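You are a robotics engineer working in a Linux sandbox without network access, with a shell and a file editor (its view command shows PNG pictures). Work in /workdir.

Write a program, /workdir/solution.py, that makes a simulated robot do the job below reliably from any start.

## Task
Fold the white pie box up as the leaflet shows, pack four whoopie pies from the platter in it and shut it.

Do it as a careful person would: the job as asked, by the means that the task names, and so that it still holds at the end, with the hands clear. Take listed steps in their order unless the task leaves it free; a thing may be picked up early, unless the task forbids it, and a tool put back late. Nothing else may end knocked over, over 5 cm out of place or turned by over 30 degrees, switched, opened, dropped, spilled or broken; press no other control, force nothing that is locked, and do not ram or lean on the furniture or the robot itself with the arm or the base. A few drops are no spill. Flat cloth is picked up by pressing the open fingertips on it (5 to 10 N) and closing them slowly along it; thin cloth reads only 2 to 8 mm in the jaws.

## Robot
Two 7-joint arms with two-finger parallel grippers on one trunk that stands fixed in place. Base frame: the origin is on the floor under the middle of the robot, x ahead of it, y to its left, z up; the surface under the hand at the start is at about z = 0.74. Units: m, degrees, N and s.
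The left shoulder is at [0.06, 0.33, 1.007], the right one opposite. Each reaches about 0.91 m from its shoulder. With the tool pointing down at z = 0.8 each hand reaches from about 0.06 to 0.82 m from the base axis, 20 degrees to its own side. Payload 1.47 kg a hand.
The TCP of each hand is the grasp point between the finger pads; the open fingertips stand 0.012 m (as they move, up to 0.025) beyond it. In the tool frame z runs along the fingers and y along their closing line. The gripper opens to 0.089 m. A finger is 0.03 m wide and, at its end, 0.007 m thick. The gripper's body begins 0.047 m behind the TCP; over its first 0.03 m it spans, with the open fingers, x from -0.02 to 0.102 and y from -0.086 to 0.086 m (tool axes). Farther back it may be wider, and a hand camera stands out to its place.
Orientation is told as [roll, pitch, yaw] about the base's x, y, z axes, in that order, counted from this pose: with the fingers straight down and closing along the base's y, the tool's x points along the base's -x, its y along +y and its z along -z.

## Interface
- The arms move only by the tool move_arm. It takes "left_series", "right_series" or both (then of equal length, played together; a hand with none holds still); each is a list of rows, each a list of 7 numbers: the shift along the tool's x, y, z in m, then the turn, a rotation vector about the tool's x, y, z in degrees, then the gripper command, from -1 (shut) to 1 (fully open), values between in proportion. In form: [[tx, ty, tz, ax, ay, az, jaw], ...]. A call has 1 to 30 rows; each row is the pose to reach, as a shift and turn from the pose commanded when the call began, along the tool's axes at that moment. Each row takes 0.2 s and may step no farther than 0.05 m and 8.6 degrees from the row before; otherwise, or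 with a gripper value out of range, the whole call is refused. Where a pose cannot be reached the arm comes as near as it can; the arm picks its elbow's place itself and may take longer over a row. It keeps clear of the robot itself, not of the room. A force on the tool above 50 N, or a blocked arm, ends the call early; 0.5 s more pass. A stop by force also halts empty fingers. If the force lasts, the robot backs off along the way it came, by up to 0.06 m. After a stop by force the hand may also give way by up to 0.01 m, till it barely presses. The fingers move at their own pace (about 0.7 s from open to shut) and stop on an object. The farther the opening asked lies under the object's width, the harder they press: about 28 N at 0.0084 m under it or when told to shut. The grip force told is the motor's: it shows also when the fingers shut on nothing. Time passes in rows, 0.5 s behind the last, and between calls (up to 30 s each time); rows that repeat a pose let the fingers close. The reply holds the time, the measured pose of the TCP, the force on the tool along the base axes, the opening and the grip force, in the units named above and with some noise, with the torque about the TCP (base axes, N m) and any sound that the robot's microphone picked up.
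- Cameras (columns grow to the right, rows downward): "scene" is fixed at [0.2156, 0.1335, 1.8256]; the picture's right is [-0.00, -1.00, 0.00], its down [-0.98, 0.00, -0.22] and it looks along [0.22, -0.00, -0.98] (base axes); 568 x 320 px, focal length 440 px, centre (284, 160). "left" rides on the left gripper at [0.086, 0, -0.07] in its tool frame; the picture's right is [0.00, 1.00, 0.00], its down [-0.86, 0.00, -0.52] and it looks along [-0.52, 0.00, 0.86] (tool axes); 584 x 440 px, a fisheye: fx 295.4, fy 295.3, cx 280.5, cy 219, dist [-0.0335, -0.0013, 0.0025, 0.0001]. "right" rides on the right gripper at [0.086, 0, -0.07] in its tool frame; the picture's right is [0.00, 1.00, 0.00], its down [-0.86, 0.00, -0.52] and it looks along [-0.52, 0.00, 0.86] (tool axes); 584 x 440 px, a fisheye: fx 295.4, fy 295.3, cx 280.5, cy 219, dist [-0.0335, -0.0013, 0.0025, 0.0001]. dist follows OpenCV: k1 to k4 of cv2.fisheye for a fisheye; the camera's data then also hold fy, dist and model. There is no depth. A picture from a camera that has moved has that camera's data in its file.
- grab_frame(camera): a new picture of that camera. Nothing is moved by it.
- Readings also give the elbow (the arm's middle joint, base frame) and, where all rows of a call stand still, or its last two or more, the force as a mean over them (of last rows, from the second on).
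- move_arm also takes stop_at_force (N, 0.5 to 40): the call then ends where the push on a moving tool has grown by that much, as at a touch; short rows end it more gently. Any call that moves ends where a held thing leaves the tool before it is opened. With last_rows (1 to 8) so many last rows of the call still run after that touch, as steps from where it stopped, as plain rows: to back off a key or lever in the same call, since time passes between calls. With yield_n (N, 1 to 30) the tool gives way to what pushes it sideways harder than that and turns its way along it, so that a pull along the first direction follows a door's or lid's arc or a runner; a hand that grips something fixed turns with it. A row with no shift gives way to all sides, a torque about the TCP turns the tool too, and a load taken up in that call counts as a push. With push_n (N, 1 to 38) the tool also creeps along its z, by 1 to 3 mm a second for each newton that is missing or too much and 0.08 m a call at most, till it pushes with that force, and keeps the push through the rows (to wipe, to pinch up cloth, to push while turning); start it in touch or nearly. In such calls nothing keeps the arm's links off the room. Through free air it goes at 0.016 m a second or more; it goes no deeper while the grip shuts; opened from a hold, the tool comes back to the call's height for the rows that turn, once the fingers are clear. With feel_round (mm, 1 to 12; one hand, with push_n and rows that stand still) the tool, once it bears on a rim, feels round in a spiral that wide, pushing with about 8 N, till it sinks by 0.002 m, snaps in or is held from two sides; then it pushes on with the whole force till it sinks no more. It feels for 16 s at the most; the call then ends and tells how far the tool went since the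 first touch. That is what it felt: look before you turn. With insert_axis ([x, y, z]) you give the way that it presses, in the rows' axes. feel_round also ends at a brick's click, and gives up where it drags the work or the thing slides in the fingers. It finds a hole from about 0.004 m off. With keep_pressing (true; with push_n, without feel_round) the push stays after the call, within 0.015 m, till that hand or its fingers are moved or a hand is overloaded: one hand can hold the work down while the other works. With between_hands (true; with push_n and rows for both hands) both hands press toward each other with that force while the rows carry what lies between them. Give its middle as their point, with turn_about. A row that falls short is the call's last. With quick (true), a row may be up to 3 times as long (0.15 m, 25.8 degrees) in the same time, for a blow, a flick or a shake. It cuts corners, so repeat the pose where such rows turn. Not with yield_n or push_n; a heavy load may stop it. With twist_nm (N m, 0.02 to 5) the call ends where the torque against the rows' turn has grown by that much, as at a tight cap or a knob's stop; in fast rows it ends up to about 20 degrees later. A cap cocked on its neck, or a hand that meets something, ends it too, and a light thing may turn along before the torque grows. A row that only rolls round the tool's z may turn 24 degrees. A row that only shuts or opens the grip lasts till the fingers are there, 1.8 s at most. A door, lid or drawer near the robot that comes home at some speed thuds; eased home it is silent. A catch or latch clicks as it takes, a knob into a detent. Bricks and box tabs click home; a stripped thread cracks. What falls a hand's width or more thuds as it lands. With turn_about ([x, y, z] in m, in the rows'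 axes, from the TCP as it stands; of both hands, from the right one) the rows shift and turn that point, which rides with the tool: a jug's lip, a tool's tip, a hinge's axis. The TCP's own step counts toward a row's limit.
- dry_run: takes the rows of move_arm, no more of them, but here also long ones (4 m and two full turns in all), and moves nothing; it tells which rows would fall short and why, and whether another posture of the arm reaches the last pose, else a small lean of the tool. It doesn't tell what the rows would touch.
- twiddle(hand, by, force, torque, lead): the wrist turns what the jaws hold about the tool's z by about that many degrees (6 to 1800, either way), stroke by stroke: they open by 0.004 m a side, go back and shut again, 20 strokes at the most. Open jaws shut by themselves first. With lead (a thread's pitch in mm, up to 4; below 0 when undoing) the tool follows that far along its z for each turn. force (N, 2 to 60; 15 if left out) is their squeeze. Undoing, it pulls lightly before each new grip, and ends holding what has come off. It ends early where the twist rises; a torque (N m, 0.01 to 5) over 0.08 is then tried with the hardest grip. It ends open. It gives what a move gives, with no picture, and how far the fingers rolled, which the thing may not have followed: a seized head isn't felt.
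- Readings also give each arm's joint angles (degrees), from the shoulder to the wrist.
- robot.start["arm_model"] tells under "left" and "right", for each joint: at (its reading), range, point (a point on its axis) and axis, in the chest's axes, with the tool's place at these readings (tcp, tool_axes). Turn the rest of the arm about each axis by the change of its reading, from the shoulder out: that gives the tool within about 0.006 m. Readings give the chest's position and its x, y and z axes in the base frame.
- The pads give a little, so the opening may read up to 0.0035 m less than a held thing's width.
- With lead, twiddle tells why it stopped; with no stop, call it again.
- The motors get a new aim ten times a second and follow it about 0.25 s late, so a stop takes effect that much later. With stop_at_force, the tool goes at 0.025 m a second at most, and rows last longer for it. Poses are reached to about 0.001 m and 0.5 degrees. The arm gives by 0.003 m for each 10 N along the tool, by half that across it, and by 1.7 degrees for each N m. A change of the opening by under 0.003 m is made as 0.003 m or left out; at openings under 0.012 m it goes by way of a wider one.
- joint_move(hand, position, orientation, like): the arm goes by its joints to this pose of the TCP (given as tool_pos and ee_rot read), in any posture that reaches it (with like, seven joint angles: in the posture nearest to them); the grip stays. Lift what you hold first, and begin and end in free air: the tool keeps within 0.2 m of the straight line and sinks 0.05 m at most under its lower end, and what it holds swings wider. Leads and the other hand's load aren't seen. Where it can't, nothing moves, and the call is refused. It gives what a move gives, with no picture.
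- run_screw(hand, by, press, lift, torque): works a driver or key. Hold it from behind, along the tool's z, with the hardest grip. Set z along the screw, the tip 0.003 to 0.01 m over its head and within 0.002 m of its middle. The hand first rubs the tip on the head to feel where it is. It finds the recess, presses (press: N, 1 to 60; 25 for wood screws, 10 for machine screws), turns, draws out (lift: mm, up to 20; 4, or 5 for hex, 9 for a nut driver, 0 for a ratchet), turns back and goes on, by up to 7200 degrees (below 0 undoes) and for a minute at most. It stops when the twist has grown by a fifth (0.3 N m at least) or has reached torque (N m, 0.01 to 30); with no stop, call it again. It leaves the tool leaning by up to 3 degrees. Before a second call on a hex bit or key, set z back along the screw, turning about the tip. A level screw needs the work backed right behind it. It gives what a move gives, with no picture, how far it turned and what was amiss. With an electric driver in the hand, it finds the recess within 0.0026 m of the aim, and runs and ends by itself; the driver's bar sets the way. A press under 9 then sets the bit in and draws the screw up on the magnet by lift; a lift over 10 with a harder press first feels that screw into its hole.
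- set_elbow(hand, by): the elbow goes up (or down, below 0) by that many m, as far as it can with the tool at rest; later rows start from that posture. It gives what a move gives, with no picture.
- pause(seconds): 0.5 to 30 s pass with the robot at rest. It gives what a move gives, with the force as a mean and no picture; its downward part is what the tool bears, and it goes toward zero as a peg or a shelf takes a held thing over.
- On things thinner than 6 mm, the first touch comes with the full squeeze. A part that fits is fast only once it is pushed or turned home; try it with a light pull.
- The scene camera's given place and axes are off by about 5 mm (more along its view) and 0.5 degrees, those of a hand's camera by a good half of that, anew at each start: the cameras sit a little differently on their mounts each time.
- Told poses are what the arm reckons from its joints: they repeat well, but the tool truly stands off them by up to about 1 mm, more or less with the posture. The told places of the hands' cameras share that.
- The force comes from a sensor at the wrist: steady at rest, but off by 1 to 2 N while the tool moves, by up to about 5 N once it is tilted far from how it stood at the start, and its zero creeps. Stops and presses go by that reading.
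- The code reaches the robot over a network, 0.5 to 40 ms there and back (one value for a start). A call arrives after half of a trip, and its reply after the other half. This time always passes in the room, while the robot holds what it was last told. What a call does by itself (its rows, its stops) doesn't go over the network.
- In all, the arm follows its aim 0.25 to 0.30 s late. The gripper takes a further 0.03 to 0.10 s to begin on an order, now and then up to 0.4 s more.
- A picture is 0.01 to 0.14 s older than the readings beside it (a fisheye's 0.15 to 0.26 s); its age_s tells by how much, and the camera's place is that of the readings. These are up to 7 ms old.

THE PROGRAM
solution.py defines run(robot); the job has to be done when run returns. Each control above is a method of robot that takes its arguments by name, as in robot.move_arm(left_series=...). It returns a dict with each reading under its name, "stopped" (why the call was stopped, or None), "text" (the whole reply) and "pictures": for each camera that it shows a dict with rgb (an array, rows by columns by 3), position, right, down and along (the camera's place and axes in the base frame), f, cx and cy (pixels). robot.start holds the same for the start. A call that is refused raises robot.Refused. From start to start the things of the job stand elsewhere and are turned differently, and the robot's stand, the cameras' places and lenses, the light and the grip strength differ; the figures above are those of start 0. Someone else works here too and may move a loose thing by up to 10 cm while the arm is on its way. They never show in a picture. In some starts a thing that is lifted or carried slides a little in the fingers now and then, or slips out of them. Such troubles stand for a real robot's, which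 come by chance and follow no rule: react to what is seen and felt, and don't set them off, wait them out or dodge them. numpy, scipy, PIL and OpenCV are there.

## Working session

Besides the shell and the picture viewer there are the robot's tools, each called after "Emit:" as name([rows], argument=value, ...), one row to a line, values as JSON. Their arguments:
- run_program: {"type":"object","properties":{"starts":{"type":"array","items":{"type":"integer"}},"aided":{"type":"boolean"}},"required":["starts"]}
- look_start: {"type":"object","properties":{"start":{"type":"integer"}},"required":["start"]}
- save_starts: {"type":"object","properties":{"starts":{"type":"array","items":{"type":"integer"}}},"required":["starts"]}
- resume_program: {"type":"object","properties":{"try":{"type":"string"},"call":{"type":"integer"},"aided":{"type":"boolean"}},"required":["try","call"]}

Start 0 reads:
time_s: 0.0
left_tool_pos: [0.4415, 0.1368, 1.0363]
left_ee_rot: [0.1, 0.1, 0.0]
left_wrist_force: [0.0, 0.0, 0.0]
left_moment: [0.0, 0.0, 0.0]
left_opening: 0.0889
left_grip_force: 0.0
left_joint angles: [44.0, -10.2, -15.7, 116.1, -2.9, 73.9, -150.7]
left_elbow: [0.068, 0.342, 1.3042]
right_tool_pos: [0.4133, -0.2078, 1.0192]
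right_ee_rot: [0.0, 0.0, 0.1]
right_wrist_force: [0.0, 0.0, 0.0]
right_moment: [0.0, 0.0, 0.0]
right_opening: 0.0889
right_grip_force: 0.1
right_joint angles: [79.2, -33.4, -48.3, 127.2, -24.9, 77.6, -138.3]
right_elbow: [0.0739, -0.4669, 1.271]
chest position: [0.0, -0.0, 1.007]
chest axes: [[1.0, 0.0004, 0.0], [-0.0004, 1.0, 0.0], [0.0, 0.0, 1.0]]
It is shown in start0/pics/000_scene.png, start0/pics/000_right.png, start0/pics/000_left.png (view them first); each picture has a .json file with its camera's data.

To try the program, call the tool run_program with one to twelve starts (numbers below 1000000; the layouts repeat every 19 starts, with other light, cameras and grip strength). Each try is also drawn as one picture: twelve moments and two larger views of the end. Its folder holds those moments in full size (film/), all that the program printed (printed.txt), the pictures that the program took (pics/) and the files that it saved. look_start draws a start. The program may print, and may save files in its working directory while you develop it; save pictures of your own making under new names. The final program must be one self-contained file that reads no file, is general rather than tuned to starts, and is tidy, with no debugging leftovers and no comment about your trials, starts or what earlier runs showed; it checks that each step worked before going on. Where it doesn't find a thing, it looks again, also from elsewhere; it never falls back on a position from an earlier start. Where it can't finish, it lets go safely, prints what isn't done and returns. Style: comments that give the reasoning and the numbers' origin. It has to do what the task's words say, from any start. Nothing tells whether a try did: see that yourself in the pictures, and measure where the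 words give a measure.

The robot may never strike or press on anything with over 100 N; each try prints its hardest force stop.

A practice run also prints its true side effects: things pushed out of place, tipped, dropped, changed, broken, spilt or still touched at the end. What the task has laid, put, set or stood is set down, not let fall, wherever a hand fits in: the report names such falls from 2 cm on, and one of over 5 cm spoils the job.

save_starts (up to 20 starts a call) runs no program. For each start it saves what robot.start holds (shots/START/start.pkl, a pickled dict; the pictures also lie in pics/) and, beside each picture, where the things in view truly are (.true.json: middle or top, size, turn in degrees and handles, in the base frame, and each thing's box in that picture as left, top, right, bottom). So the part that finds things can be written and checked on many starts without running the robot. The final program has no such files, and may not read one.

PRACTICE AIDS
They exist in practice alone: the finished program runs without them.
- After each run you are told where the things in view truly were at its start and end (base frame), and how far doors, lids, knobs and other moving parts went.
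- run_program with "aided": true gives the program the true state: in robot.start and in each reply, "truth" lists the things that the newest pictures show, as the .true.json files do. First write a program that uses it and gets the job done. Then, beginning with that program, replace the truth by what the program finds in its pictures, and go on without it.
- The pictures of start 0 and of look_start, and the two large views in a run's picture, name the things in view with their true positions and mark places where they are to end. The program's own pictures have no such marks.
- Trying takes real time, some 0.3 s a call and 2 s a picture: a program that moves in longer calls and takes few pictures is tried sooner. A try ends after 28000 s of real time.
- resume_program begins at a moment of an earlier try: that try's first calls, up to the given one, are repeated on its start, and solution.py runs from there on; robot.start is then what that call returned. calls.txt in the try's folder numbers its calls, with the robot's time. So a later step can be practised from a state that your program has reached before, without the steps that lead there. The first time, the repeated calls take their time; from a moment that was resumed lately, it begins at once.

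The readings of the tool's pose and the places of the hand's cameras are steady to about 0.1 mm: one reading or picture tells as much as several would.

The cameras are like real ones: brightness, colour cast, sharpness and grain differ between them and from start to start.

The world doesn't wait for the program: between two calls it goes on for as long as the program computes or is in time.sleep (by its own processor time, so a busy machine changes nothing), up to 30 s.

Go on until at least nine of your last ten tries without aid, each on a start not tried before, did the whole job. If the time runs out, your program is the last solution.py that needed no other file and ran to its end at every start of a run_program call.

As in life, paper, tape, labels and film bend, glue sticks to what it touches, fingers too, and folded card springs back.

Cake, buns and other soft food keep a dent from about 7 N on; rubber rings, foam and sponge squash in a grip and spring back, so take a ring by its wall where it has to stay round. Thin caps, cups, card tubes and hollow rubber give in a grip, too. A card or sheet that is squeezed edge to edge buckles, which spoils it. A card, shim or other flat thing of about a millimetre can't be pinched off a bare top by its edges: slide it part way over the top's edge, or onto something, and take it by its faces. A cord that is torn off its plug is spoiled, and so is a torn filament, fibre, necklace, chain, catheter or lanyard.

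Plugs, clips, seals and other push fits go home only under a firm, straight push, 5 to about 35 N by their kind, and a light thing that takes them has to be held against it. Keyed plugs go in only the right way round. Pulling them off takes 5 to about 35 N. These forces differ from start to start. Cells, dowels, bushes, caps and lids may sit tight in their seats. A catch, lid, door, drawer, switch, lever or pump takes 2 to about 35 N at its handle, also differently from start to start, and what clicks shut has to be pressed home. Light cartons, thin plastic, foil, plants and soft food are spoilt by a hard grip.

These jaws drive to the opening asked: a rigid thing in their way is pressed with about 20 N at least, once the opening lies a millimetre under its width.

```bash
cd /workdir; ls -laR . | head -50; for f in start0/pics/*.json; do echo $f; cat $f; echo; done; nproc; free -g; python3 -V; pip list 2>/dev/null
```

```text
.:
total 16
drwxr-xr-x  4 agent agent 4096 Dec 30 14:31 .
drwxr-xr-x 22 root  root  4096 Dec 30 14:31 ..
drwxr-xr-x  2 agent agent 4096 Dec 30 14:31 pics
drwxr-xr-x  3 agent agent 4096 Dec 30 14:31 start0

./pics:
total 8
drwxr-xr-x 2 agent agent 4096 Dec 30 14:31 .
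drwxr-xr-x 4 agent agent 4096 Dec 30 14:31 ..

./start0:
total 12
drwxr-xr-x 3 agent agent 4096 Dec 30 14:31 .
drwxr-xr-x 4 agent agent 4096 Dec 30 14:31 ..
drwxr-xr-x 2 agent agent 4096 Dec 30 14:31 pics

./start0/pics:
total 1012
drwxr-xr-x 2 agent agent   4096 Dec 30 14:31 .
drwxr-xr-x 3 agent agent   4096 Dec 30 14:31 ..
-rw-r--r-- 1 agent agent    272 Jan  1  1970 000_left.json
-rw-r--r-- 1 agent agent 404197 Jan  1  1970 000_left.png
-rw-r--r-- 1 agent agent    273 Jan  1  1970 000_right.json
-rw-r--r-- 1 agent agent 326723 Jan  1  1970 000_right.png
-rw-r--r-- 1 agent agent    196 Jan  1  1970 000_scene.json
-rw-r--r-- 1 agent agent 281719 Jan  1  1970 000_scene.png
start0/pics/000_left.json
{"position": [0.3541, 0.1373, 1.1068], "right": [-0.0011, 1.0, 0.0017], "down": [0.8568, 0.0001, 0.5157], "along": [0.5157, 0.0021, -0.8568], "f": 295.4, "cx": 280.5, "cy": 219.0, "fy": 295.3, "dist": [-0.0335, -0.0013, 0.0025, 0.0001], "model": "fisheye", "age_s": 0.226}
start0/pics/000_right.json
{"position": [0.3278, -0.2076, 1.0896], "right": [-0.0022, 1.0, -0.0003], "down": [0.8561, 0.002, 0.5169], "along": [0.5169, 0.0008, -0.8561], "f": 295.4, "cx": 280.5, "cy": 219.0, "fy": 295.3, "dist": [-0.0335, -0.0013, 0.0025, 0.0001], "model": "fisheye", "age_s": 0.237}
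start0/pics/000_scene.json
{"position": [0.2156, 0.1335, 1.8256], "right": [-0.0034, -1.0, 0.0], "down": [-0.9753, 0.0033, -0.2208], "along": [0.2208, -0.0008, -0.9753], "f": 439.6, "cx": 284.0, "cy": 160.0, "age_s": 0.033}
2
               total        used        free      shared  buff/cache   available
Mem:               3           0           3           0           0           3
Swap:              0           0           0
Python 3.13.15
```

View /workdir/start0/pics/000_scene.png

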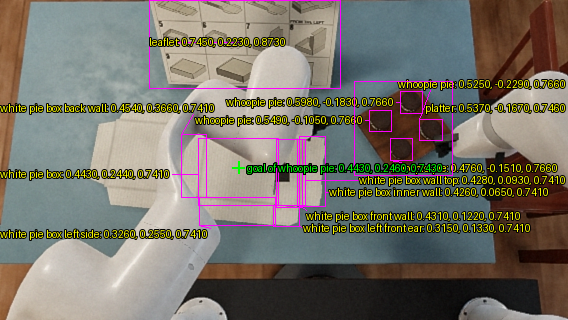

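View /workdir/start0/pics/000_right.png

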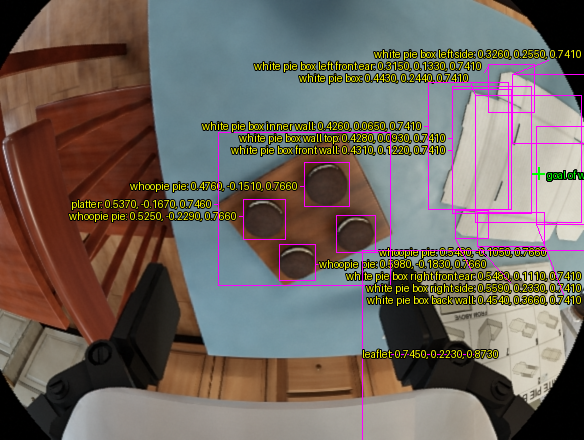

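View /workdir/start0/pics/000_left.png

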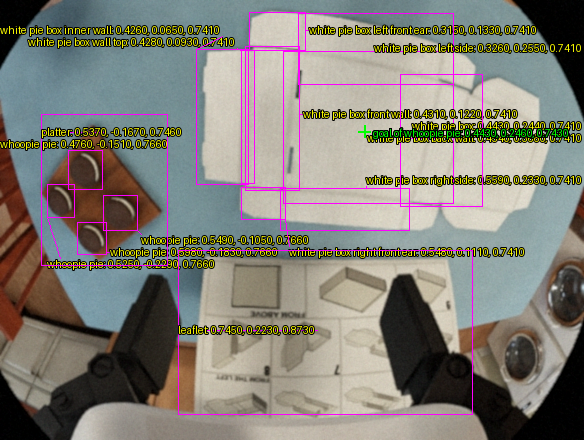

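Emit:
save_starts(starts=[0,1,2,3,4,5,6,7,8,9,10,11,12,13,14,15,16,17,18])

```text
shots/0: start.pkl, pics/000_scene.true.json, pics/000_right.true.json, pics/000_left.true.json
shots/1: start.pkl, pics/000_scene.true.json, pics/000_right.true.json, pics/000_left.true.json
shots/2: start.pkl, pics/000_scene.true.json, pics/000_right.true.json, pics/000_left.true.json
shots/3: start.pkl, pics/000_scene.true.json, pics/000_right.true.json, pics/000_left.true.json
shots/4: start.pkl, pics/000_scene.true.json, pics/000_right.true.json, pics/000_left.true.json
shots/5: start.pkl, pics/000_scene.true.json, pics/000_right.true.json, pics/000_left.true.json
shots/6: start.pkl, pics/000_scene.true.json, pics/000_right.true.json, pics/000_left.true.json
shots/7: start.pkl, pics/000_scene.true.json, pics/000_right.true.json, pics/000_left.true.json
shots/8: start.pkl, pics/000_scene.true.json, pics/000_right.true.json, pics/000_left.true.json
shots/9: start.pkl, pics/000_scene.true.json, pics/000_right.true.json, pics/000_left.true.json
shots/10: start.pkl, pics/000_scene.true.json, pics/000_right.true.json, pics/000_left.true.json
shots/11: start.pkl, pics/000_scene.true.json, pics/000_right.true.json, pics/000_left.true.json
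shots/12: start.pkl, pics/000_scene.true.json, pics/000_right.true.json, pics/000_left.true.json
shots/13: start.pkl, pics/000_scene.true.json, pics/000_right.true.json, pics/000_left.true.json
shots/14: start.pkl, pics/000_scene.true.json, pics/000_right.true.json, pics/000_left.true.json
shots/15: start.pkl, pics/000_scene.true.json, pics/000_right.true.json, pics/000_left.true.json
shots/16: start.pkl, pics/000_scene.true.json, pics/000_right.true.json, pics/000_left.true.json
shots/17: start.pkl, pics/000_scene.true.json, pics/000_right.true.json, pics/000_left.true.json
shots/18: start.pkl, pics/000_scene.true.json, pics/000_right.true.json, pics/000_left.true.json
```

```bash
cd /workdir; ls shots/0 shots/0/pics; for c in scene left right; do cat shots/0/pics/000_$c.true.json; echo; done; python3 -c "
import pickle
d=pickle.load(open('shots/0/start.pkl','rb'))
for k,v in d.items():
    if k!='pictures': print(k,v)
print({k:{a:(b if a!='rgb' else b.shape) for a,b in v.items()} for k,v in d['pictures'].items()})
"; python3 -c "import cv2,scipy,numpy;print(cv2.__version__,scipy.__version__,numpy.__version__)"; python3 -c "import matplotlib"; python3 -c "import mujoco"
```

```text
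shots/0:
pics
start.pkl

shots/0/pics:
000_left.json
000_left.png
000_left.true.json
000_right.json
000_right.png
000_right.true.json
000_scene.json
000_scene.png
000_scene.true.json
{"time_s": 0.0, "things": [{"name": "white pie box", "centre": [0.443, 0.244, 0.741], "size": [0.183, 0.193, 0.003], "yaw": -5.0, "tilt": 0, "foot_top_z": [0.74, 0.743], "box": [198, 138, 278, 205]}, {"name": "whoopie pie", "centre": [0.549, -0.105, 0.766], "size": [0.054, 0.054, 0.028], "yaw": 172.0, "tilt": 0, "foot_top_z": [0.752, 0.78], "box": [369, 110, 391, 131]}, {"name": "white pie box inside", "top": [0.443, 0.246, 0.743], "size": [0.156, 0.156], "yaw": -5.0}, {"name": "whoopie pie", "centre": [0.598, -0.183, 0.766], "size": [0.054, 0.054, 0.028], "yaw": 102.0, "tilt": 0, "foot_top_z": [0.752, 0.78], "box": [400, 91, 422, 113]}, {"name": "whoopie pie", "centre": [0.476, -0.151, 0.766], "size": [0.054, 0.054, 0.028], "yaw": -118.0, "tilt": 0, "foot_top_z": [0.752, 0.78], "box": [390, 138, 412, 160]}, {"name": "whoopie pie", "centre": [0.525, -0.229, 0.766], "size": [0.054, 0.054, 0.028], "yaw": 32.0, "tilt": 0, "foot_top_z": [0.752, 0.78], "box": [419, 119, 442, 140]}, {"name": "white pie box front wall", "centre": [0.431, 0.122, 0.741], "moves": "turns", "axis": [-1.0, 0.09, 0.0], "pivot": [0.434, 0.148, 0.741], "now": -0.0, "shut_open": [90.0, 0.0], "box": [276, 139, 302, 207]}, {"name": "white pie box wall top", "centre": [0.428, 0.093, 0.741], "moves": "turns", "axis": [-1.0, 0.09, 0.0], "pivot": [0.429, 0.097, 0.741], "now": -0.0, "shut_open": [90.0, 0.0], "box": [297, 139, 305, 205]}, {"name": "platter", "centre": [0.537, -0.167, 0.746], "size": [0.175, 0.19, 0.012], "yaw": 32.0, "tilt": 0, "foot_top_z": [0.74, 0.752], "box": [354, 81, 452, 175]}, {"name": "white pie box inner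 wall", "centre": [0.426, 0.065, 0.741], "handles": [[0.424, 0.048, 0.741]], "moves": "turns", "axis": [-1.0, 0.09, 0.0], "pivot": [0.428, 0.09, 0.741], "now": 0.0, "shut_open": [90.0, 0.0], "box": [299, 136, 325, 206]}, {"name": "white pie box right front ear", "centre": [0.548, 0.111, 0.741], "handles": [[0.541, 0.089, 0.741]], "moves": "turns", "axis": [-1.0, 0.09, 0.0], "pivot": [0.551, 0.14, 0.741], "now": -0.0, "shut_open": [90.0, 0.0]}, {"name": "white pie box left front ear", "centre": [0.315, 0.133, 0.741], "handles": [[0.323, 0.109, 0.741]], "moves": "turns", "axis": [-1.0, 0.09, 0.0], "pivot": [0.317, 0.162, 0.741], "now": -0.0, "shut_open": [90.0, 0.0], "box": [273, 205, 299, 226]}, {"name": "white pie box right side", "centre": [0.559, 0.233, 0.741], "moves": "turns", "axis": [-0.09, -1.0, 0.0], "pivot": [0.534, 0.235, 0.741], "now": 0.0, "shut_open": [90.0, 0.0]}, {"name": "white pie box left side", "centre": [0.326, 0.255, 0.741], "moves": "turns", "axis": [0.09, 1.0, 0.0], "pivot": [0.352, 0.253, 0.741], "now": 0.0, "shut_open": [90.0, 0.0], "box": [199, 197, 275, 225]}, {"name": "white pie box back wall", "centre": [0.454, 0.366, 0.741], "moves": "turns", "axis": [1.0, -0.09, 0.0], "pivot": [0.452, 0.34, 0.741], "now": -0.0, "shut_open": [90.0, 0.0], "box": [181, 134, 206, 197]}, {"name": "leaflet", "centre": [0.745, 0.223, 0.873], "size": [0.42, 0.193, 0.265], "yaw": -92.0, "tilt": 0, "foot_top_z": [0.74, 1.005], "box": [149, 0, 340, 88]}]}
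{"time_s": 0.0, "things": [{"name": "white pie box", "centre": [0.443, 0.244, 0.741], "size": [0.183, 0.193, 0.003], "yaw": -5.0, "tilt": 0, "foot_top_z": [0.74, 0.743], "box": [283, 51, 453, 203]}, {"name": "whoopie pie", "centre": [0.549, -0.105, 0.766], "size": [0.054, 0.054, 0.028], "yaw": 172.0, "tilt": 0, "foot_top_z": [0.752, 0.78], "box": [103, 195, 137, 230]}, {"name": "white pie box inside", "top": [0.443, 0.246, 0.743], "size": [0.156, 0.156], "yaw": -5.0}, {"name": "whoopie pie", "centre": [0.598, -0.183, 0.766], "size": [0.054, 0.054, 0.028], "yaw": 102.0, "tilt": 0, "foot_top_z": [0.752, 0.78], "box": [77, 222, 106, 254]}, {"name": "whoopie pie", "centre": [0.476, -0.151, 0.766], "size": [0.054, 0.054, 0.028], "yaw": -118.0, "tilt": 0, "foot_top_z": [0.752, 0.78], "box": [68, 150, 102, 189]}, {"name": "whoopie pie", "centre": [0.525, -0.229, 0.766], "size": [0.054, 0.054, 0.028], "yaw": 32.0, "tilt": 0, "foot_top_z": [0.752, 0.78], "box": [47, 184, 74, 217]}, {"name": "white pie box front wall", "centre": [0.431, 0.122, 0.741], "moves": "turns", "axis": [-1.0, 0.09, 0.0], "pivot": [0.434, 0.148, 0.741], "now": -0.0, "shut_open": [90.0, 0.0], "box": [245, 46, 299, 190]}, {"name": "white pie box wall top", "centre": [0.428, 0.093, 0.741], "moves": "turns", "axis": [-1.0, 0.09, 0.0], "pivot": [0.429, 0.097, 0.741], "now": -0.0, "shut_open": [90.0, 0.0], "box": [241, 50, 254, 183]}, {"name": "platter", "centre": [0.537, -0.167, 0.746], "size": [0.175, 0.19, 0.012], "yaw": 32.0, "tilt": 0, "foot_top_z": [0.74, 0.752], "box": [41, 114, 167, 265]}, {"name": "white pie box inner wall", "centre": [0.426, 0.065, 0.741], "handles": [[0.424, 0.048, 0.741]], "moves": "turns", "axis": [-1.0, 0.09, 0.0], "pivot": [0.428, 0.09, 0.741], "now": 0.0, "shut_open": [90.0, 0.0],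 "box": [196, 49, 248, 184]}, {"name": "white pie box right front ear", "centre": [0.548, 0.111, 0.741], "handles": [[0.541, 0.089, 0.741]], "moves": "turns", "axis": [-1.0, 0.09, 0.0], "pivot": [0.551, 0.14, 0.741], "now": -0.0, "shut_open": [90.0, 0.0], "box": [241, 187, 285, 219]}, {"name": "white pie box left front ear", "centre": [0.315, 0.133, 0.741], "handles": [[0.323, 0.109, 0.741]], "moves": "turns", "axis": [-1.0, 0.09, 0.0], "pivot": [0.317, 0.162, 0.741], "now": -0.0, "shut_open": [90.0, 0.0], "box": [249, 12, 305, 50]}, {"name": "white pie box right side", "centre": [0.559, 0.233, 0.741], "moves": "turns", "axis": [-0.09, -1.0, 0.0], "pivot": [0.534, 0.235, 0.741], "now": 0.0, "shut_open": [90.0, 0.0], "box": [280, 188, 409, 230]}, {"name": "white pie box left side", "centre": [0.326, 0.255, 0.741], "moves": "turns", "axis": [0.09, 1.0, 0.0], "pivot": [0.352, 0.253, 0.741], "now": 0.0, "shut_open": [90.0, 0.0], "box": [298, 13, 453, 84]}, {"name": "white pie box back wall", "centre": [0.454, 0.366, 0.741], "moves": "turns", "axis": [1.0, -0.09, 0.0], "pivot": [0.452, 0.34, 0.741], "now": -0.0, "shut_open": [90.0, 0.0], "box": [400, 74, 482, 206]}, {"name": "leaflet", "centre": [0.745, 0.223, 0.873], "size": [0.42, 0.193, 0.265], "yaw": -92.0, "tilt": 0, "foot_top_z": [0.74, 1.005], "box": [178, 250, 472, 414]}]}
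{"time_s": 0.0, "things": [{"name": "white pie box", "centre": [0.443, 0.244, 0.741], "size": [0.183, 0.193, 0.003], "yaw": -5.0, "tilt": 0, "foot_top_z": [0.74, 0.743], "box": [475, 95, 581, 222]}, {"name": "whoopie pie", "centre": [0.549, -0.105, 0.766], "size": [0.054, 0.054, 0.028], "yaw": 172.0, "tilt": 0, "foot_top_z": [0.752, 0.78], "box": [336, 215, 375, 252]}, {"name": "white pie box inside", "top": [0.443, 0.246, 0.743], "size": [0.156, 0.156], "yaw": -5.0}, {"name": "whoopie pie", "centre": [0.598, -0.183, 0.766], "size": [0.054, 0.054, 0.028], "yaw": 102.0, "tilt": 0, "foot_top_z": [0.752, 0.78], "box": [279, 244, 315, 280]}, {"name": "whoopie pie", "centre": [0.476, -0.151, 0.766], "size": [0.054, 0.054, 0.028], "yaw": -118.0, "tilt": 0, "foot_top_z": [0.752, 0.78], "box": [304, 162, 349, 206]}, {"name": "whoopie pie", "centre": [0.525, -0.229, 0.766], "size": [0.054, 0.054, 0.028], "yaw": 32.0, "tilt": 0, "foot_top_z": [0.752, 0.78], "box": [243, 199, 285, 239]}, {"name": "white pie box front wall", "centre": [0.431, 0.122, 0.741], "moves": "turns", "axis": [-1.0, 0.09, 0.0], "pivot": [0.434, 0.148, 0.741], "now": -0.0, "shut_open": [90.0, 0.0], "box": [452, 86, 531, 213]}, {"name": "white pie box wall top", "centre": [0.428, 0.093, 0.741], "moves": "turns", "axis": [-1.0, 0.09, 0.0], "pivot": [0.429, 0.097, 0.741], "now": -0.0, "shut_open": [90.0, 0.0], "box": [452, 89, 511, 209]}, {"name": "platter", "centre": [0.537, -0.167, 0.746], "size": [0.175, 0.19, 0.012], "yaw": 32.0, "tilt": 0, "foot_top_z": [0.74, 0.752], "box": [218, 132, 390, 285]}, {"name": "white pie box inner wall", "centre": [0.426, 0.065, 0.741], "handles": [[0.424, 0.048, 0.741]], "moves": "turns", "axis": [-1.0, 0.09, 0.0], "pivot": [0.428, 0.09, 0.741], "now": 0.0, "shut_open": [90.0,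 0.0], "box": [428, 82, 508, 209]}, {"name": "white pie box right front ear", "centre": [0.548, 0.111, 0.741], "handles": [[0.541, 0.089, 0.741]], "moves": "turns", "axis": [-1.0, 0.09, 0.0], "pivot": [0.551, 0.14, 0.741], "now": -0.0, "shut_open": [90.0, 0.0], "box": [455, 210, 488, 238]}, {"name": "white pie box left front ear", "centre": [0.315, 0.133, 0.741], "handles": [[0.323, 0.109, 0.741]], "moves": "turns", "axis": [-1.0, 0.09, 0.0], "pivot": [0.317, 0.162, 0.741], "now": -0.0, "shut_open": [90.0, 0.0], "box": [488, 64, 534, 112]}, {"name": "white pie box right side", "centre": [0.559, 0.233, 0.741], "moves": "turns", "axis": [-0.09, -1.0, 0.0], "pivot": [0.534, 0.235, 0.741], "now": 0.0, "shut_open": [90.0, 0.0], "box": [477, 212, 544, 246]}, {"name": "white pie box left side", "centre": [0.326, 0.255, 0.741], "moves": "turns", "axis": [0.09, 1.0, 0.0], "pivot": [0.352, 0.253, 0.741], "now": 0.0, "shut_open": [90.0, 0.0], "box": [512, 74, 585, 143]}, {"name": "white pie box back wall", "centre": [0.454, 0.366, 0.741], "moves": "turns", "axis": [1.0, -0.09, 0.0], "pivot": [0.452, 0.34, 0.741], "now": -0.0, "shut_open": [90.0, 0.0], "box": [536, 126, 590, 224]}, {"name": "leaflet", "centre": [0.745, 0.223, 0.873], "size": [0.42, 0.193, 0.265], "yaw": -92.0, "tilt": 0, "foot_top_z": [0.74, 1.005], "box": [362, 250, 593, 458]}]}
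stopped None
text time_s: 0.0
left_tool_pos: [0.4415, 0.1368, 1.0363]
left_ee_rot: [0.1, 0.1, 0.0]
left_wrist_force: [0.0, 0.0, 0.0]
left_moment: [0.0, 0.0, 0.0]
left_opening: 0.0889
left_grip_force: 0.0
left_joint angles: [44.0, -10.2, -15.7, 116.1, -2.9, 73.9, -150.7]
left_elbow: [0.068, 0.342, 1.3042]
right_tool_pos: [0.4133, -0.2078, 1.0192]
right_ee_rot: [0.0, 0.0, 0.1]
right_wrist_force: [0.0, 0.0, 0.0]
right_moment: [0.0, 0.0, 0.0]
right_opening: 0.0889
right_grip_force: 0.1
right_joint angles: [79.2, -33.4, -48.3, 127.2, -24.9, 77.6, -138.3]
right_elbow: [0.0739, -0.4669, 1.271]
chest position: [0.0, -0.0, 1.007]
chest axes: [[1.0, 0.0004, 0.0], [-0.0004, 1.0, 0.0], [0.0, 0.0, 1.0]]
time_s 0.0
left_tool_pos [0.4415, 0.1368, 1.0363]
left_ee_rot [0.1, 0.1, 0.0]
left_wrist_force [0.0, 0.0, 0.0]
left_moment [0.0, 0.0, 0.0]
left_opening 0.0889
left_grip_force 0.0
left_joint angles [44.0, -10.2, -15.7, 116.1, -2.9, 73.9, -150.7]
left_elbow [0.068, 0.342, 1.3042]
right_tool_pos [0.4133, -0.2078, 1.0192]
right_ee_rot [0.0, 0.0, 0.1]
right_wrist_force [0.0, 0.0, 0.0]
right_moment [0.0, 0.0, 0.0]
right_opening 0.0889
right_grip_force 0.1
right_joint angles [79.2, -33.4, -48.3, 127.2, -24.9, 77.6, -138.3]
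right_elbow [0.0739, -0.4669, 1.271]
chest position [0.0, -0.0, 1.007]
chest axes [[1.0, 0.0004, 0.0], [-0.0004, 1.0, 0.0], [0.0, 0.0, 1.0]]
arm_model {'left': {'at': [44.04, -10.25, -15.73, 116.06, -2.92, 73.93, -150.67], 'range': [[-175.0, 175.0], [-116.0, 118.0], [-175.0, 175.0], [-3.0, 181.0], [-175.0, 175.0], [-95.0, 178.0], [-175.0, 175.0]], 'point': [[0.06, 0.33, 0.0], [0.06, 0.33, 0.0], [0.0225, 0.3662, 0.2883], [0.0682, 0.3419, 0.2973], [0.3756, 0.1735, 0.2763], [0.3756, 0.1735, 0.2763], [0.4417, 0.1363, 0.1791]], 'axis': [[0.0, 0.0, -1.0], [0.6952, 0.7188, 0.0], [0.1279, -0.1237, -0.9841], [0.4774, 0.8774, -0.0482], [-0.8371, 0.4708, 0.2786], [0.4904, 0.8715, 0.0008], [0.0013, -0.0016, 1.0]], 'slides': [False, False, False, False, False, False, False], 'tcp': [0.4415, 0.1366, 0.0293], 'tool_axes': [[-1.0, 0.0006, 0.0013], [0.0006, 1.0, 0.0016], [-0.0013, 0.0016, -1.0]]}, 'right': {'at': [79.21, -33.35, -48.32, 127.24, -24.88, 77.62, -138.33], 'range': [[-175.0, 175.0], [-116.0, 118.0], [-175.0, 175.0], [-3.0, 181.0], [-175.0, 175.0], [-95.0, 178.0], [-175.0, 175.0]], 'point': [[0.06, -0.33, 0.0], [0.06, -0.33, 0.0], [0.0298, -0.4882, 0.2447], [0.0738, -0.4669, 0.2639], [0.3565, -0.2587, 0.2591], [0.3565, -0.2587, 0.2591], [0.4132, -0.2081, 0.1621]], 'axis': [[0.0, 0.0, 1.0], [-0.9823, 0.1873, 0.0], [-0.103, -0.5401, 0.8353], [-0.5363, 0.7374, 0.4106], [0.7292, 0.6498, -0.2145], [-0.6654, 0.7465, -0.0003], [0.0001, -0.0002, -1.0]], 'slides': [False, False, False, False, False, False, False], 'tcp': [0.4133, -0.2082, 0.0123], 'tool_axes': [[-1.0, -0.0008, -0.0001], [-0.0008, 1.0, -0.0002], [0.0001, -0.0002, -1.0]]}}
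{'scene': {'position': array([0.2156, 0.1335, 1.8256]), 'right': array([-0.0034, -1.    ,  0.    ]), 'down': array([-0.9753,  0.0033, -0.2208]), 'along': array([ 2.208e-01, -8.000e-04, -9.753e-01]), 'f': 439.6, 'cx': 284.0, 'cy': 160.0, 'age_s': 0.033, 'rgb': (320, 568, 3)}, 'right': {'position': array([ 0.3278, -0.2076,  1.0896]), 'right': array([-2.2e-03,  1.0e+00, -3.0e-04]), 'down': array([0.8561, 0.002 , 0.5169]), 'along': array([ 5.169e-01,  8.000e-04, -8.561e-01]), 'f': 295.4, 'cx': 280.5, 'cy': 219.0, 'fy': 295.3, 'dist': array([-0.0335, -0.0013,  0.0025,  0.0001]), 'model': 'fisheye', 'age_s': 0.237, 'rgb': (440, 584, 3)}, 'left': {'position': array([0.3541, 0.1373, 1.1068]), 'right': array([-0.0011,  1.    ,  0.0017]), 'down': array([8.568e-01, 1.000e-04, 5.157e-01]), 'along': array([ 0.5157,  0.0021, -0.8568]), 'f': 295.4, 'cx': 280.5, 'cy': 219.0, 'fy': 295.3, 'dist': array([-0.0335, -0.0013,  0.0025,  0.0001]), 'model': 'fisheye', 'age_s': 0.226, 'rgb': (440, 584, 3)}}
4.12.0 1.16.1 2.3.5Traceback (most recent call last):
  File "<string>", line 1, in <module>
    import matplotlib
ModuleNotFoundError: No module named 'matplotlib'
```

```bash
cd /workdir; python3 -c "
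from PIL import Image
W,H=568,320
im=Image.new('RGB',(W*3,H*4))
for i in range(12):
    im.paste(Image.open(f'shots/{i}/pics/000_scene.png'),((i%3)*W,(i//3)*H))
im.save('/tmp/m1.png')
im=Image.new('RGB',(W*3,H*3))
for i in range(7):
    im.paste(Image.open(f'shots/{i+12}/pics/000_scene.png'),((i%3)*W,(i//3)*H))
im.save('/tmp/m2.png')
"
```

```text
(no output)
```

View /tmp/m1.png

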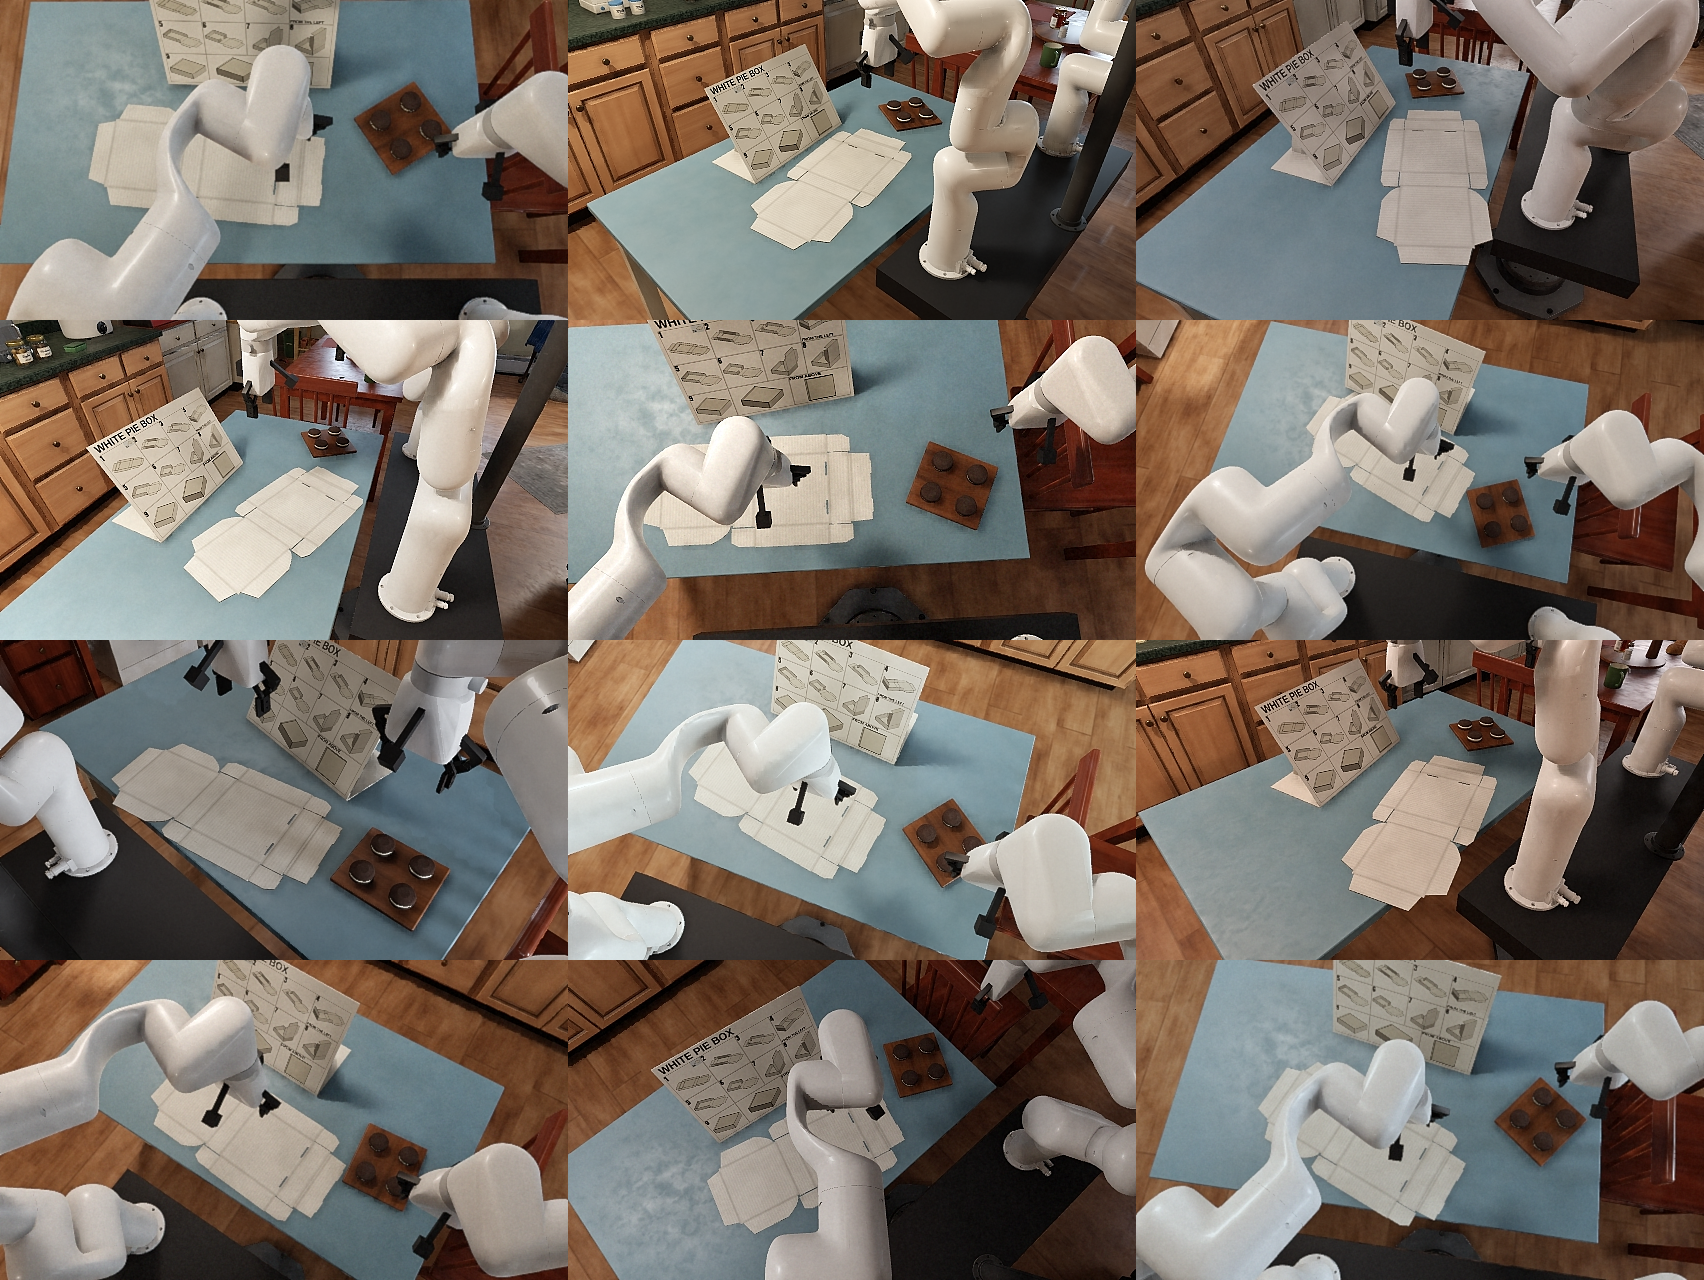

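View /tmp/m2.png

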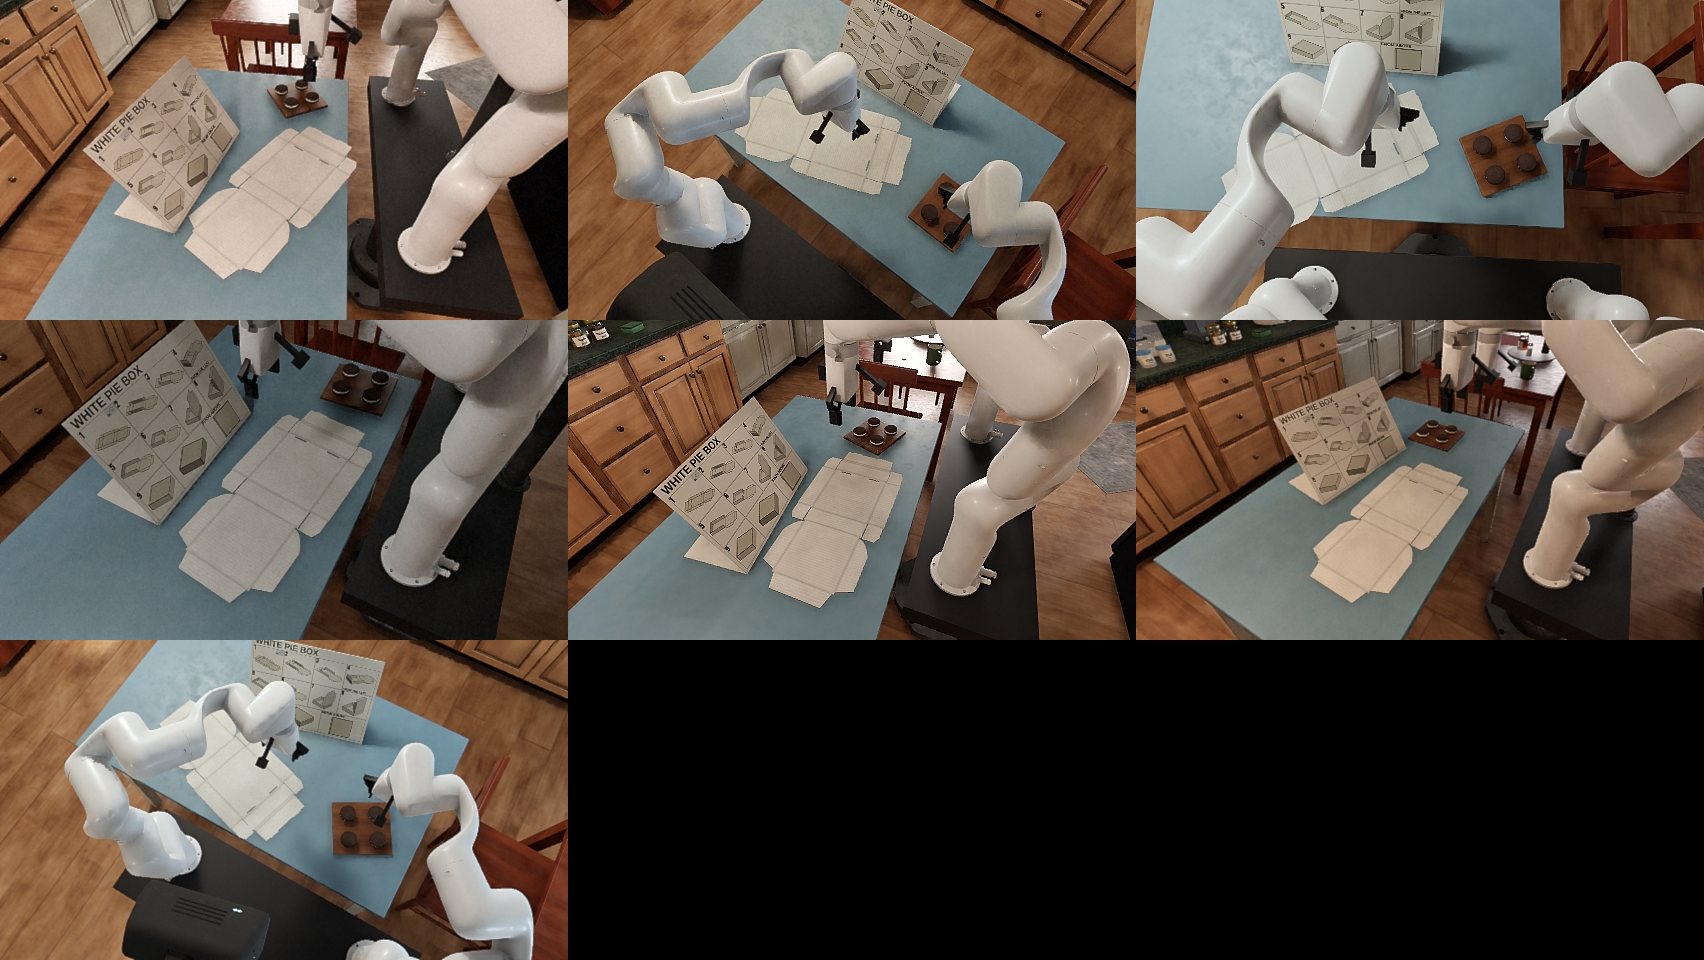

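```bash
cd /workdir; python3 - <<'E'
import json,pickle,glob
allnames={}
for i in range(19):
    T={}
    for c in ['scene','left','right']:
        for t in json.load(open(f'shots/{i}/pics/000_{c}.true.json'))['things']:
            T[(t['name'],tuple(t.get('centre',t.get('top'))))]=t
    d=pickle.load(open(f'shots/{i}/start.pkl','rb'))
    g=lambda n:[t for k,t in T.items() if k[0].endswith(n)]
    for k,t in T.items(): allnames.setdefault(k[0],[]).append(i)
    try:
      b=g('box')[0];p=g('platter')[0];l=g('leaflet')[0]
      print(i,'box',b['centre'],b['size'],b['yaw'],'plat',p['centre'],p['size'],p['yaw'],'leaf',l['centre'],l['yaw'],len(g('whoopie pie')),g('whoopie pie')[0]['size'],d['left_tool_pos'],d['right_tool_pos'],d['chest position'])
    except Exception as e: print(i,e)
for k,v in allnames.items(): print(k,sorted(set(v)))
for t in json.load(open('shots/1/pics/000_scene.true.json'))['things']: print(t)
E
```

```text
0 box [0.443, 0.244, 0.741] [0.183, 0.193, 0.003] -5.0 plat [0.537, -0.167, 0.746] [0.175, 0.19, 0.012] 32.0 leaf [0.745, 0.223, 0.873] -92.0 4 [0.054, 0.054, 0.028] [0.4415, 0.1368, 1.0363] [0.4133, -0.2078, 1.0192] [0.0, -0.0, 1.007]
1 list index out of range
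2 box [0.391, 0.222, 0.741] [0.183, 0.193, 0.003] 20.0 plat [0.522, -0.137, 0.746] [0.175, 0.19, 0.012] -58.0 leaf [0.687, 0.251, 0.873] -88.0 4 [0.054, 0.054, 0.028] [0.4371, 0.2594, 1.0493] [0.5497, -0.3301, 0.9662] [-0.0001, 0.0001, 1.007]
3 box [0.388, 0.124, 0.741] [0.183, 0.193, 0.003] -21.0 plat [0.406, -0.27, 0.746] [0.175, 0.19, 0.012] -147.0 leaf [0.768, 0.185, 0.873] -95.0 4 [0.054, 0.054, 0.028] [0.5275, 0.0833, 1.0303] [0.4007, -0.3642, 1.0647] [0.0002, 0.0, 1.007]
4 list index out of range
5 list index out of range
6 list index out of range
7 list index out of range
8 box [0.417, 0.252, 0.741] [0.183, 0.193, 0.003] 23.0 plat [0.555, -0.122, 0.746] [0.175, 0.19, 0.012] -119.0 leaf [0.763, 0.341, 0.873] -74.0 4 [0.054, 0.054, 0.028] [0.5784, 0.2197, 0.9798] [0.4453, -0.2307, 1.0091] [0.0001, -0.0, 1.0069]
9 list index out of range
10 list index out of range
11 list index out of range
12 list index out of range
13 list index out of range
14 list index out of range
15 box [0.387, 0.213, 0.741] [0.183, 0.193, 0.003] -7.0 plat [0.357, -0.147, 0.746] [0.175, 0.19, 0.012] -88.0 leaf [0.696, 0.299, 0.873] -90.0 4 [0.054, 0.054, 0.028] [0.4933, 0.1869, 0.9725] [0.4214, -0.1893, 1.0461] [0.0001, 0.0, 1.0071]
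16 list index out of range
17 list index out of range
18 box [0.373, 0.286, 0.741] [0.183, 0.193, 0.003] -17.0 plat [0.422, -0.133, 0.746] [0.175, 0.19, 0.012] -151.0 leaf [0.734, 0.229, 0.873] -75.0 4 [0.054, 0.054, 0.028] [0.4295, 0.1725, 1.0154] [0.4356, -0.1573, 1.0221] [0.0, -0.0001, 1.0071]
white pie box [0, 1, 2, 3, 4, 5, 6, 7, 8, 9, 10, 11, 12, 13, 14, 15, 16, 17, 18]
whoopie pie [0, 1, 2, 3, 4, 5, 6, 7, 8, 9, 10, 11, 12, 13, 14, 15, 16, 17, 18]
white pie box inside [0, 1, 2, 3, 4, 5, 6, 7, 8, 9, 10, 11, 12, 13, 14, 15, 16, 17, 18]
white pie box front wall [0, 1, 2, 3, 4, 5, 6, 7, 8, 9, 10, 11, 12, 13, 14, 15, 16, 17, 18]
white pie box wall top [0, 1, 2, 3, 4, 5, 6, 7, 8, 9, 10, 11, 12, 13, 14, 15, 16, 17, 18]
platter [0, 1, 2, 3, 4, 5, 6, 8, 9, 10, 11, 12, 13, 14, 15, 16, 17, 18]
white pie box inner wall [0, 1, 3, 4, 5, 6, 7, 8, 9, 10, 11, 12, 13, 14, 15, 16, 17, 18]
white pie box right front ear [0, 1, 2, 3, 5, 6, 7, 8, 10, 11, 12, 13, 14, 15, 16, 17, 18]
white pie box left front ear [0, 1, 4, 5, 6, 7, 8, 9, 10, 11, 12, 13, 14, 17, 18]
white pie box right side [0, 1, 2, 3, 4, 5, 6, 7, 8, 9, 10, 11, 12, 13, 14, 15, 16, 17, 18]
white pie box left side [0, 1, 2, 4, 5, 6, 7, 9, 10, 11, 12, 13, 14, 15, 16, 17, 18]
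white pie box back wall [0, 1, 2, 3, 4, 5, 6, 7, 8, 9, 10, 11, 12, 13, 14, 15, 16, 17]
leaflet [0, 2, 3, 8, 15, 18]
white pie box left back ear [1, 2, 4, 5, 7, 9, 13, 14, 16, 17]
white pie box right back ear [2, 3, 4, 6, 7, 8, 9, 10, 11, 12, 15, 16, 18]
white pie box right lid wing [3]
{'name': 'white pie box', 'centre': [0.485, 0.202, 0.741], 'size': [0.183, 0.193, 0.003], 'yaw': 11.0, 'tilt': 0, 'foot_top_z': [0.74, 0.743], 'box': [241, 142, 324, 192]}
{'name': 'whoopie pie', 'centre': [0.522, -0.111, 0.766], 'size': [0.054, 0.054, 0.028], 'yaw': -160.0, 'tilt': 0, 'foot_top_z': [0.752, 0.78], 'box': [328, 112, 343, 123]}
{'name': 'white pie box inside', 'top': [0.485, 0.204, 0.743], 'size': [0.156, 0.156], 'yaw': 11.0}
{'name': 'whoopie pie', 'centre': [0.559, -0.232, 0.766], 'size': [0.054, 0.054, 0.028], 'yaw': 60.0, 'tilt': 0, 'foot_top_z': [0.752, 0.78], 'box': [340, 97, 355, 108]}
{'name': 'whoopie pie', 'centre': [0.479, -0.186, 0.766], 'size': [0.054, 0.054, 0.028], 'yaw': -90.0, 'tilt': 0, 'foot_top_z': [0.752, 0.78], 'box': [351, 108, 365, 120]}
{'name': 'whoopie pie', 'centre': [0.602, -0.157, 0.766], 'size': [0.054, 0.054, 0.028], 'yaw': 130.0, 'tilt': 0, 'foot_top_z': [0.752, 0.78], 'box': [319, 100, 333, 111]}
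{'name': 'white pie box left side', 'centre': [0.37, 0.181, 0.741], 'moves': 'turns', 'axis': [-0.18, 0.98, 0.0], 'pivot': [0.395, 0.185, 0.741], 'now': 0.0, 'shut_open': [90.0, 0.0], 'box': [293, 159, 338, 198]}
{'name': 'white pie box front wall', 'centre': [0.507, 0.082, 0.741], 'moves': 'turns', 'axis': [-0.98, -0.18, 0.0], 'pivot': [0.503, 0.107, 0.741], 'now': -0.0, 'shut_open': [90.0, 0.0], 'box': [276, 135, 332, 159]}
{'name': 'white pie box left front ear', 'centre': [0.392, 0.06, 0.741], 'handles': [[0.407, 0.04, 0.741]], 'moves': 'turns', 'axis': [-0.98, -0.18, 0.0], 'pivot': [0.386, 0.089, 0.741], 'now': -0.0, 'shut_open': [90.0, 0.0], 'box': [325, 150, 343, 164]}
{'name': 'white pie box wall top', 'centre': [0.513, 0.054, 0.741], 'moves': 'turns', 'axis': [-0.98, -0.18, 0.0], 'pivot': [0.512, 0.057, 0.741], 'now': -0.0, 'shut_open': [90.0, 0.0], 'box': [285, 135, 332, 151]}
{'name': 'white pie box inner wall', 'centre': [0.518, 0.026, 0.741], 'handles': [[0.521, 0.009, 0.741]], 'moves': 'turns', 'axis': [-0.98, -0.18, 0.0], 'pivot': [0.513, 0.051, 0.741], 'now': 0.0, 'shut_open': [90.0, 0.0], 'box': [285, 128, 338, 150]}
{'name': 'platter', 'centre': [0.541, -0.171, 0.746], 'size': [0.175, 0.19, 0.012], 'yaw': 60.0, 'tilt': 0, 'foot_top_z': [0.74, 0.752], 'box': [310, 100, 375, 132]}
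{'name': 'white pie box right side', 'centre': [0.6, 0.224, 0.741], 'moves': 'turns', 'axis': [0.18, -0.98, 0.0], 'pivot': [0.575, 0.219, 0.741], 'now': 0.0, 'shut_open': [90.0, 0.0], 'box': [228, 138, 275, 171]}
{'name': 'white pie box back wall', 'centre': [0.462, 0.322, 0.741], 'moves': 'turns', 'axis': [0.98, 0.18, 0.0], 'pivot': [0.467, 0.297, 0.741], 'now': -0.0, 'shut_open': [90.0, 0.0], 'box': [230, 171, 292, 202]}
{'name': 'white pie box left back ear', 'centre': [0.347, 0.3, 0.741], 'handles': [[0.353, 0.324, 0.741]], 'moves': 'turns', 'axis': [0.98, 0.18, 0.0], 'pivot': [0.352, 0.272, 0.741], 'now': 0.0, 'shut_open': [90.0, 0.0], 'box': [283, 191, 308, 208]}
{'name': 'white pie box right front ear', 'centre': [0.622, 0.104, 0.741], 'handles': [[0.622, 0.08, 0.741]], 'moves': 'turns', 'axis': [-0.98, -0.18, 0.0], 'pivot': [0.618, 0.132, 0.741], 'now': -0.0, 'shut_open': [90.0, 0.0], 'box': [264, 131, 284, 142]}
```

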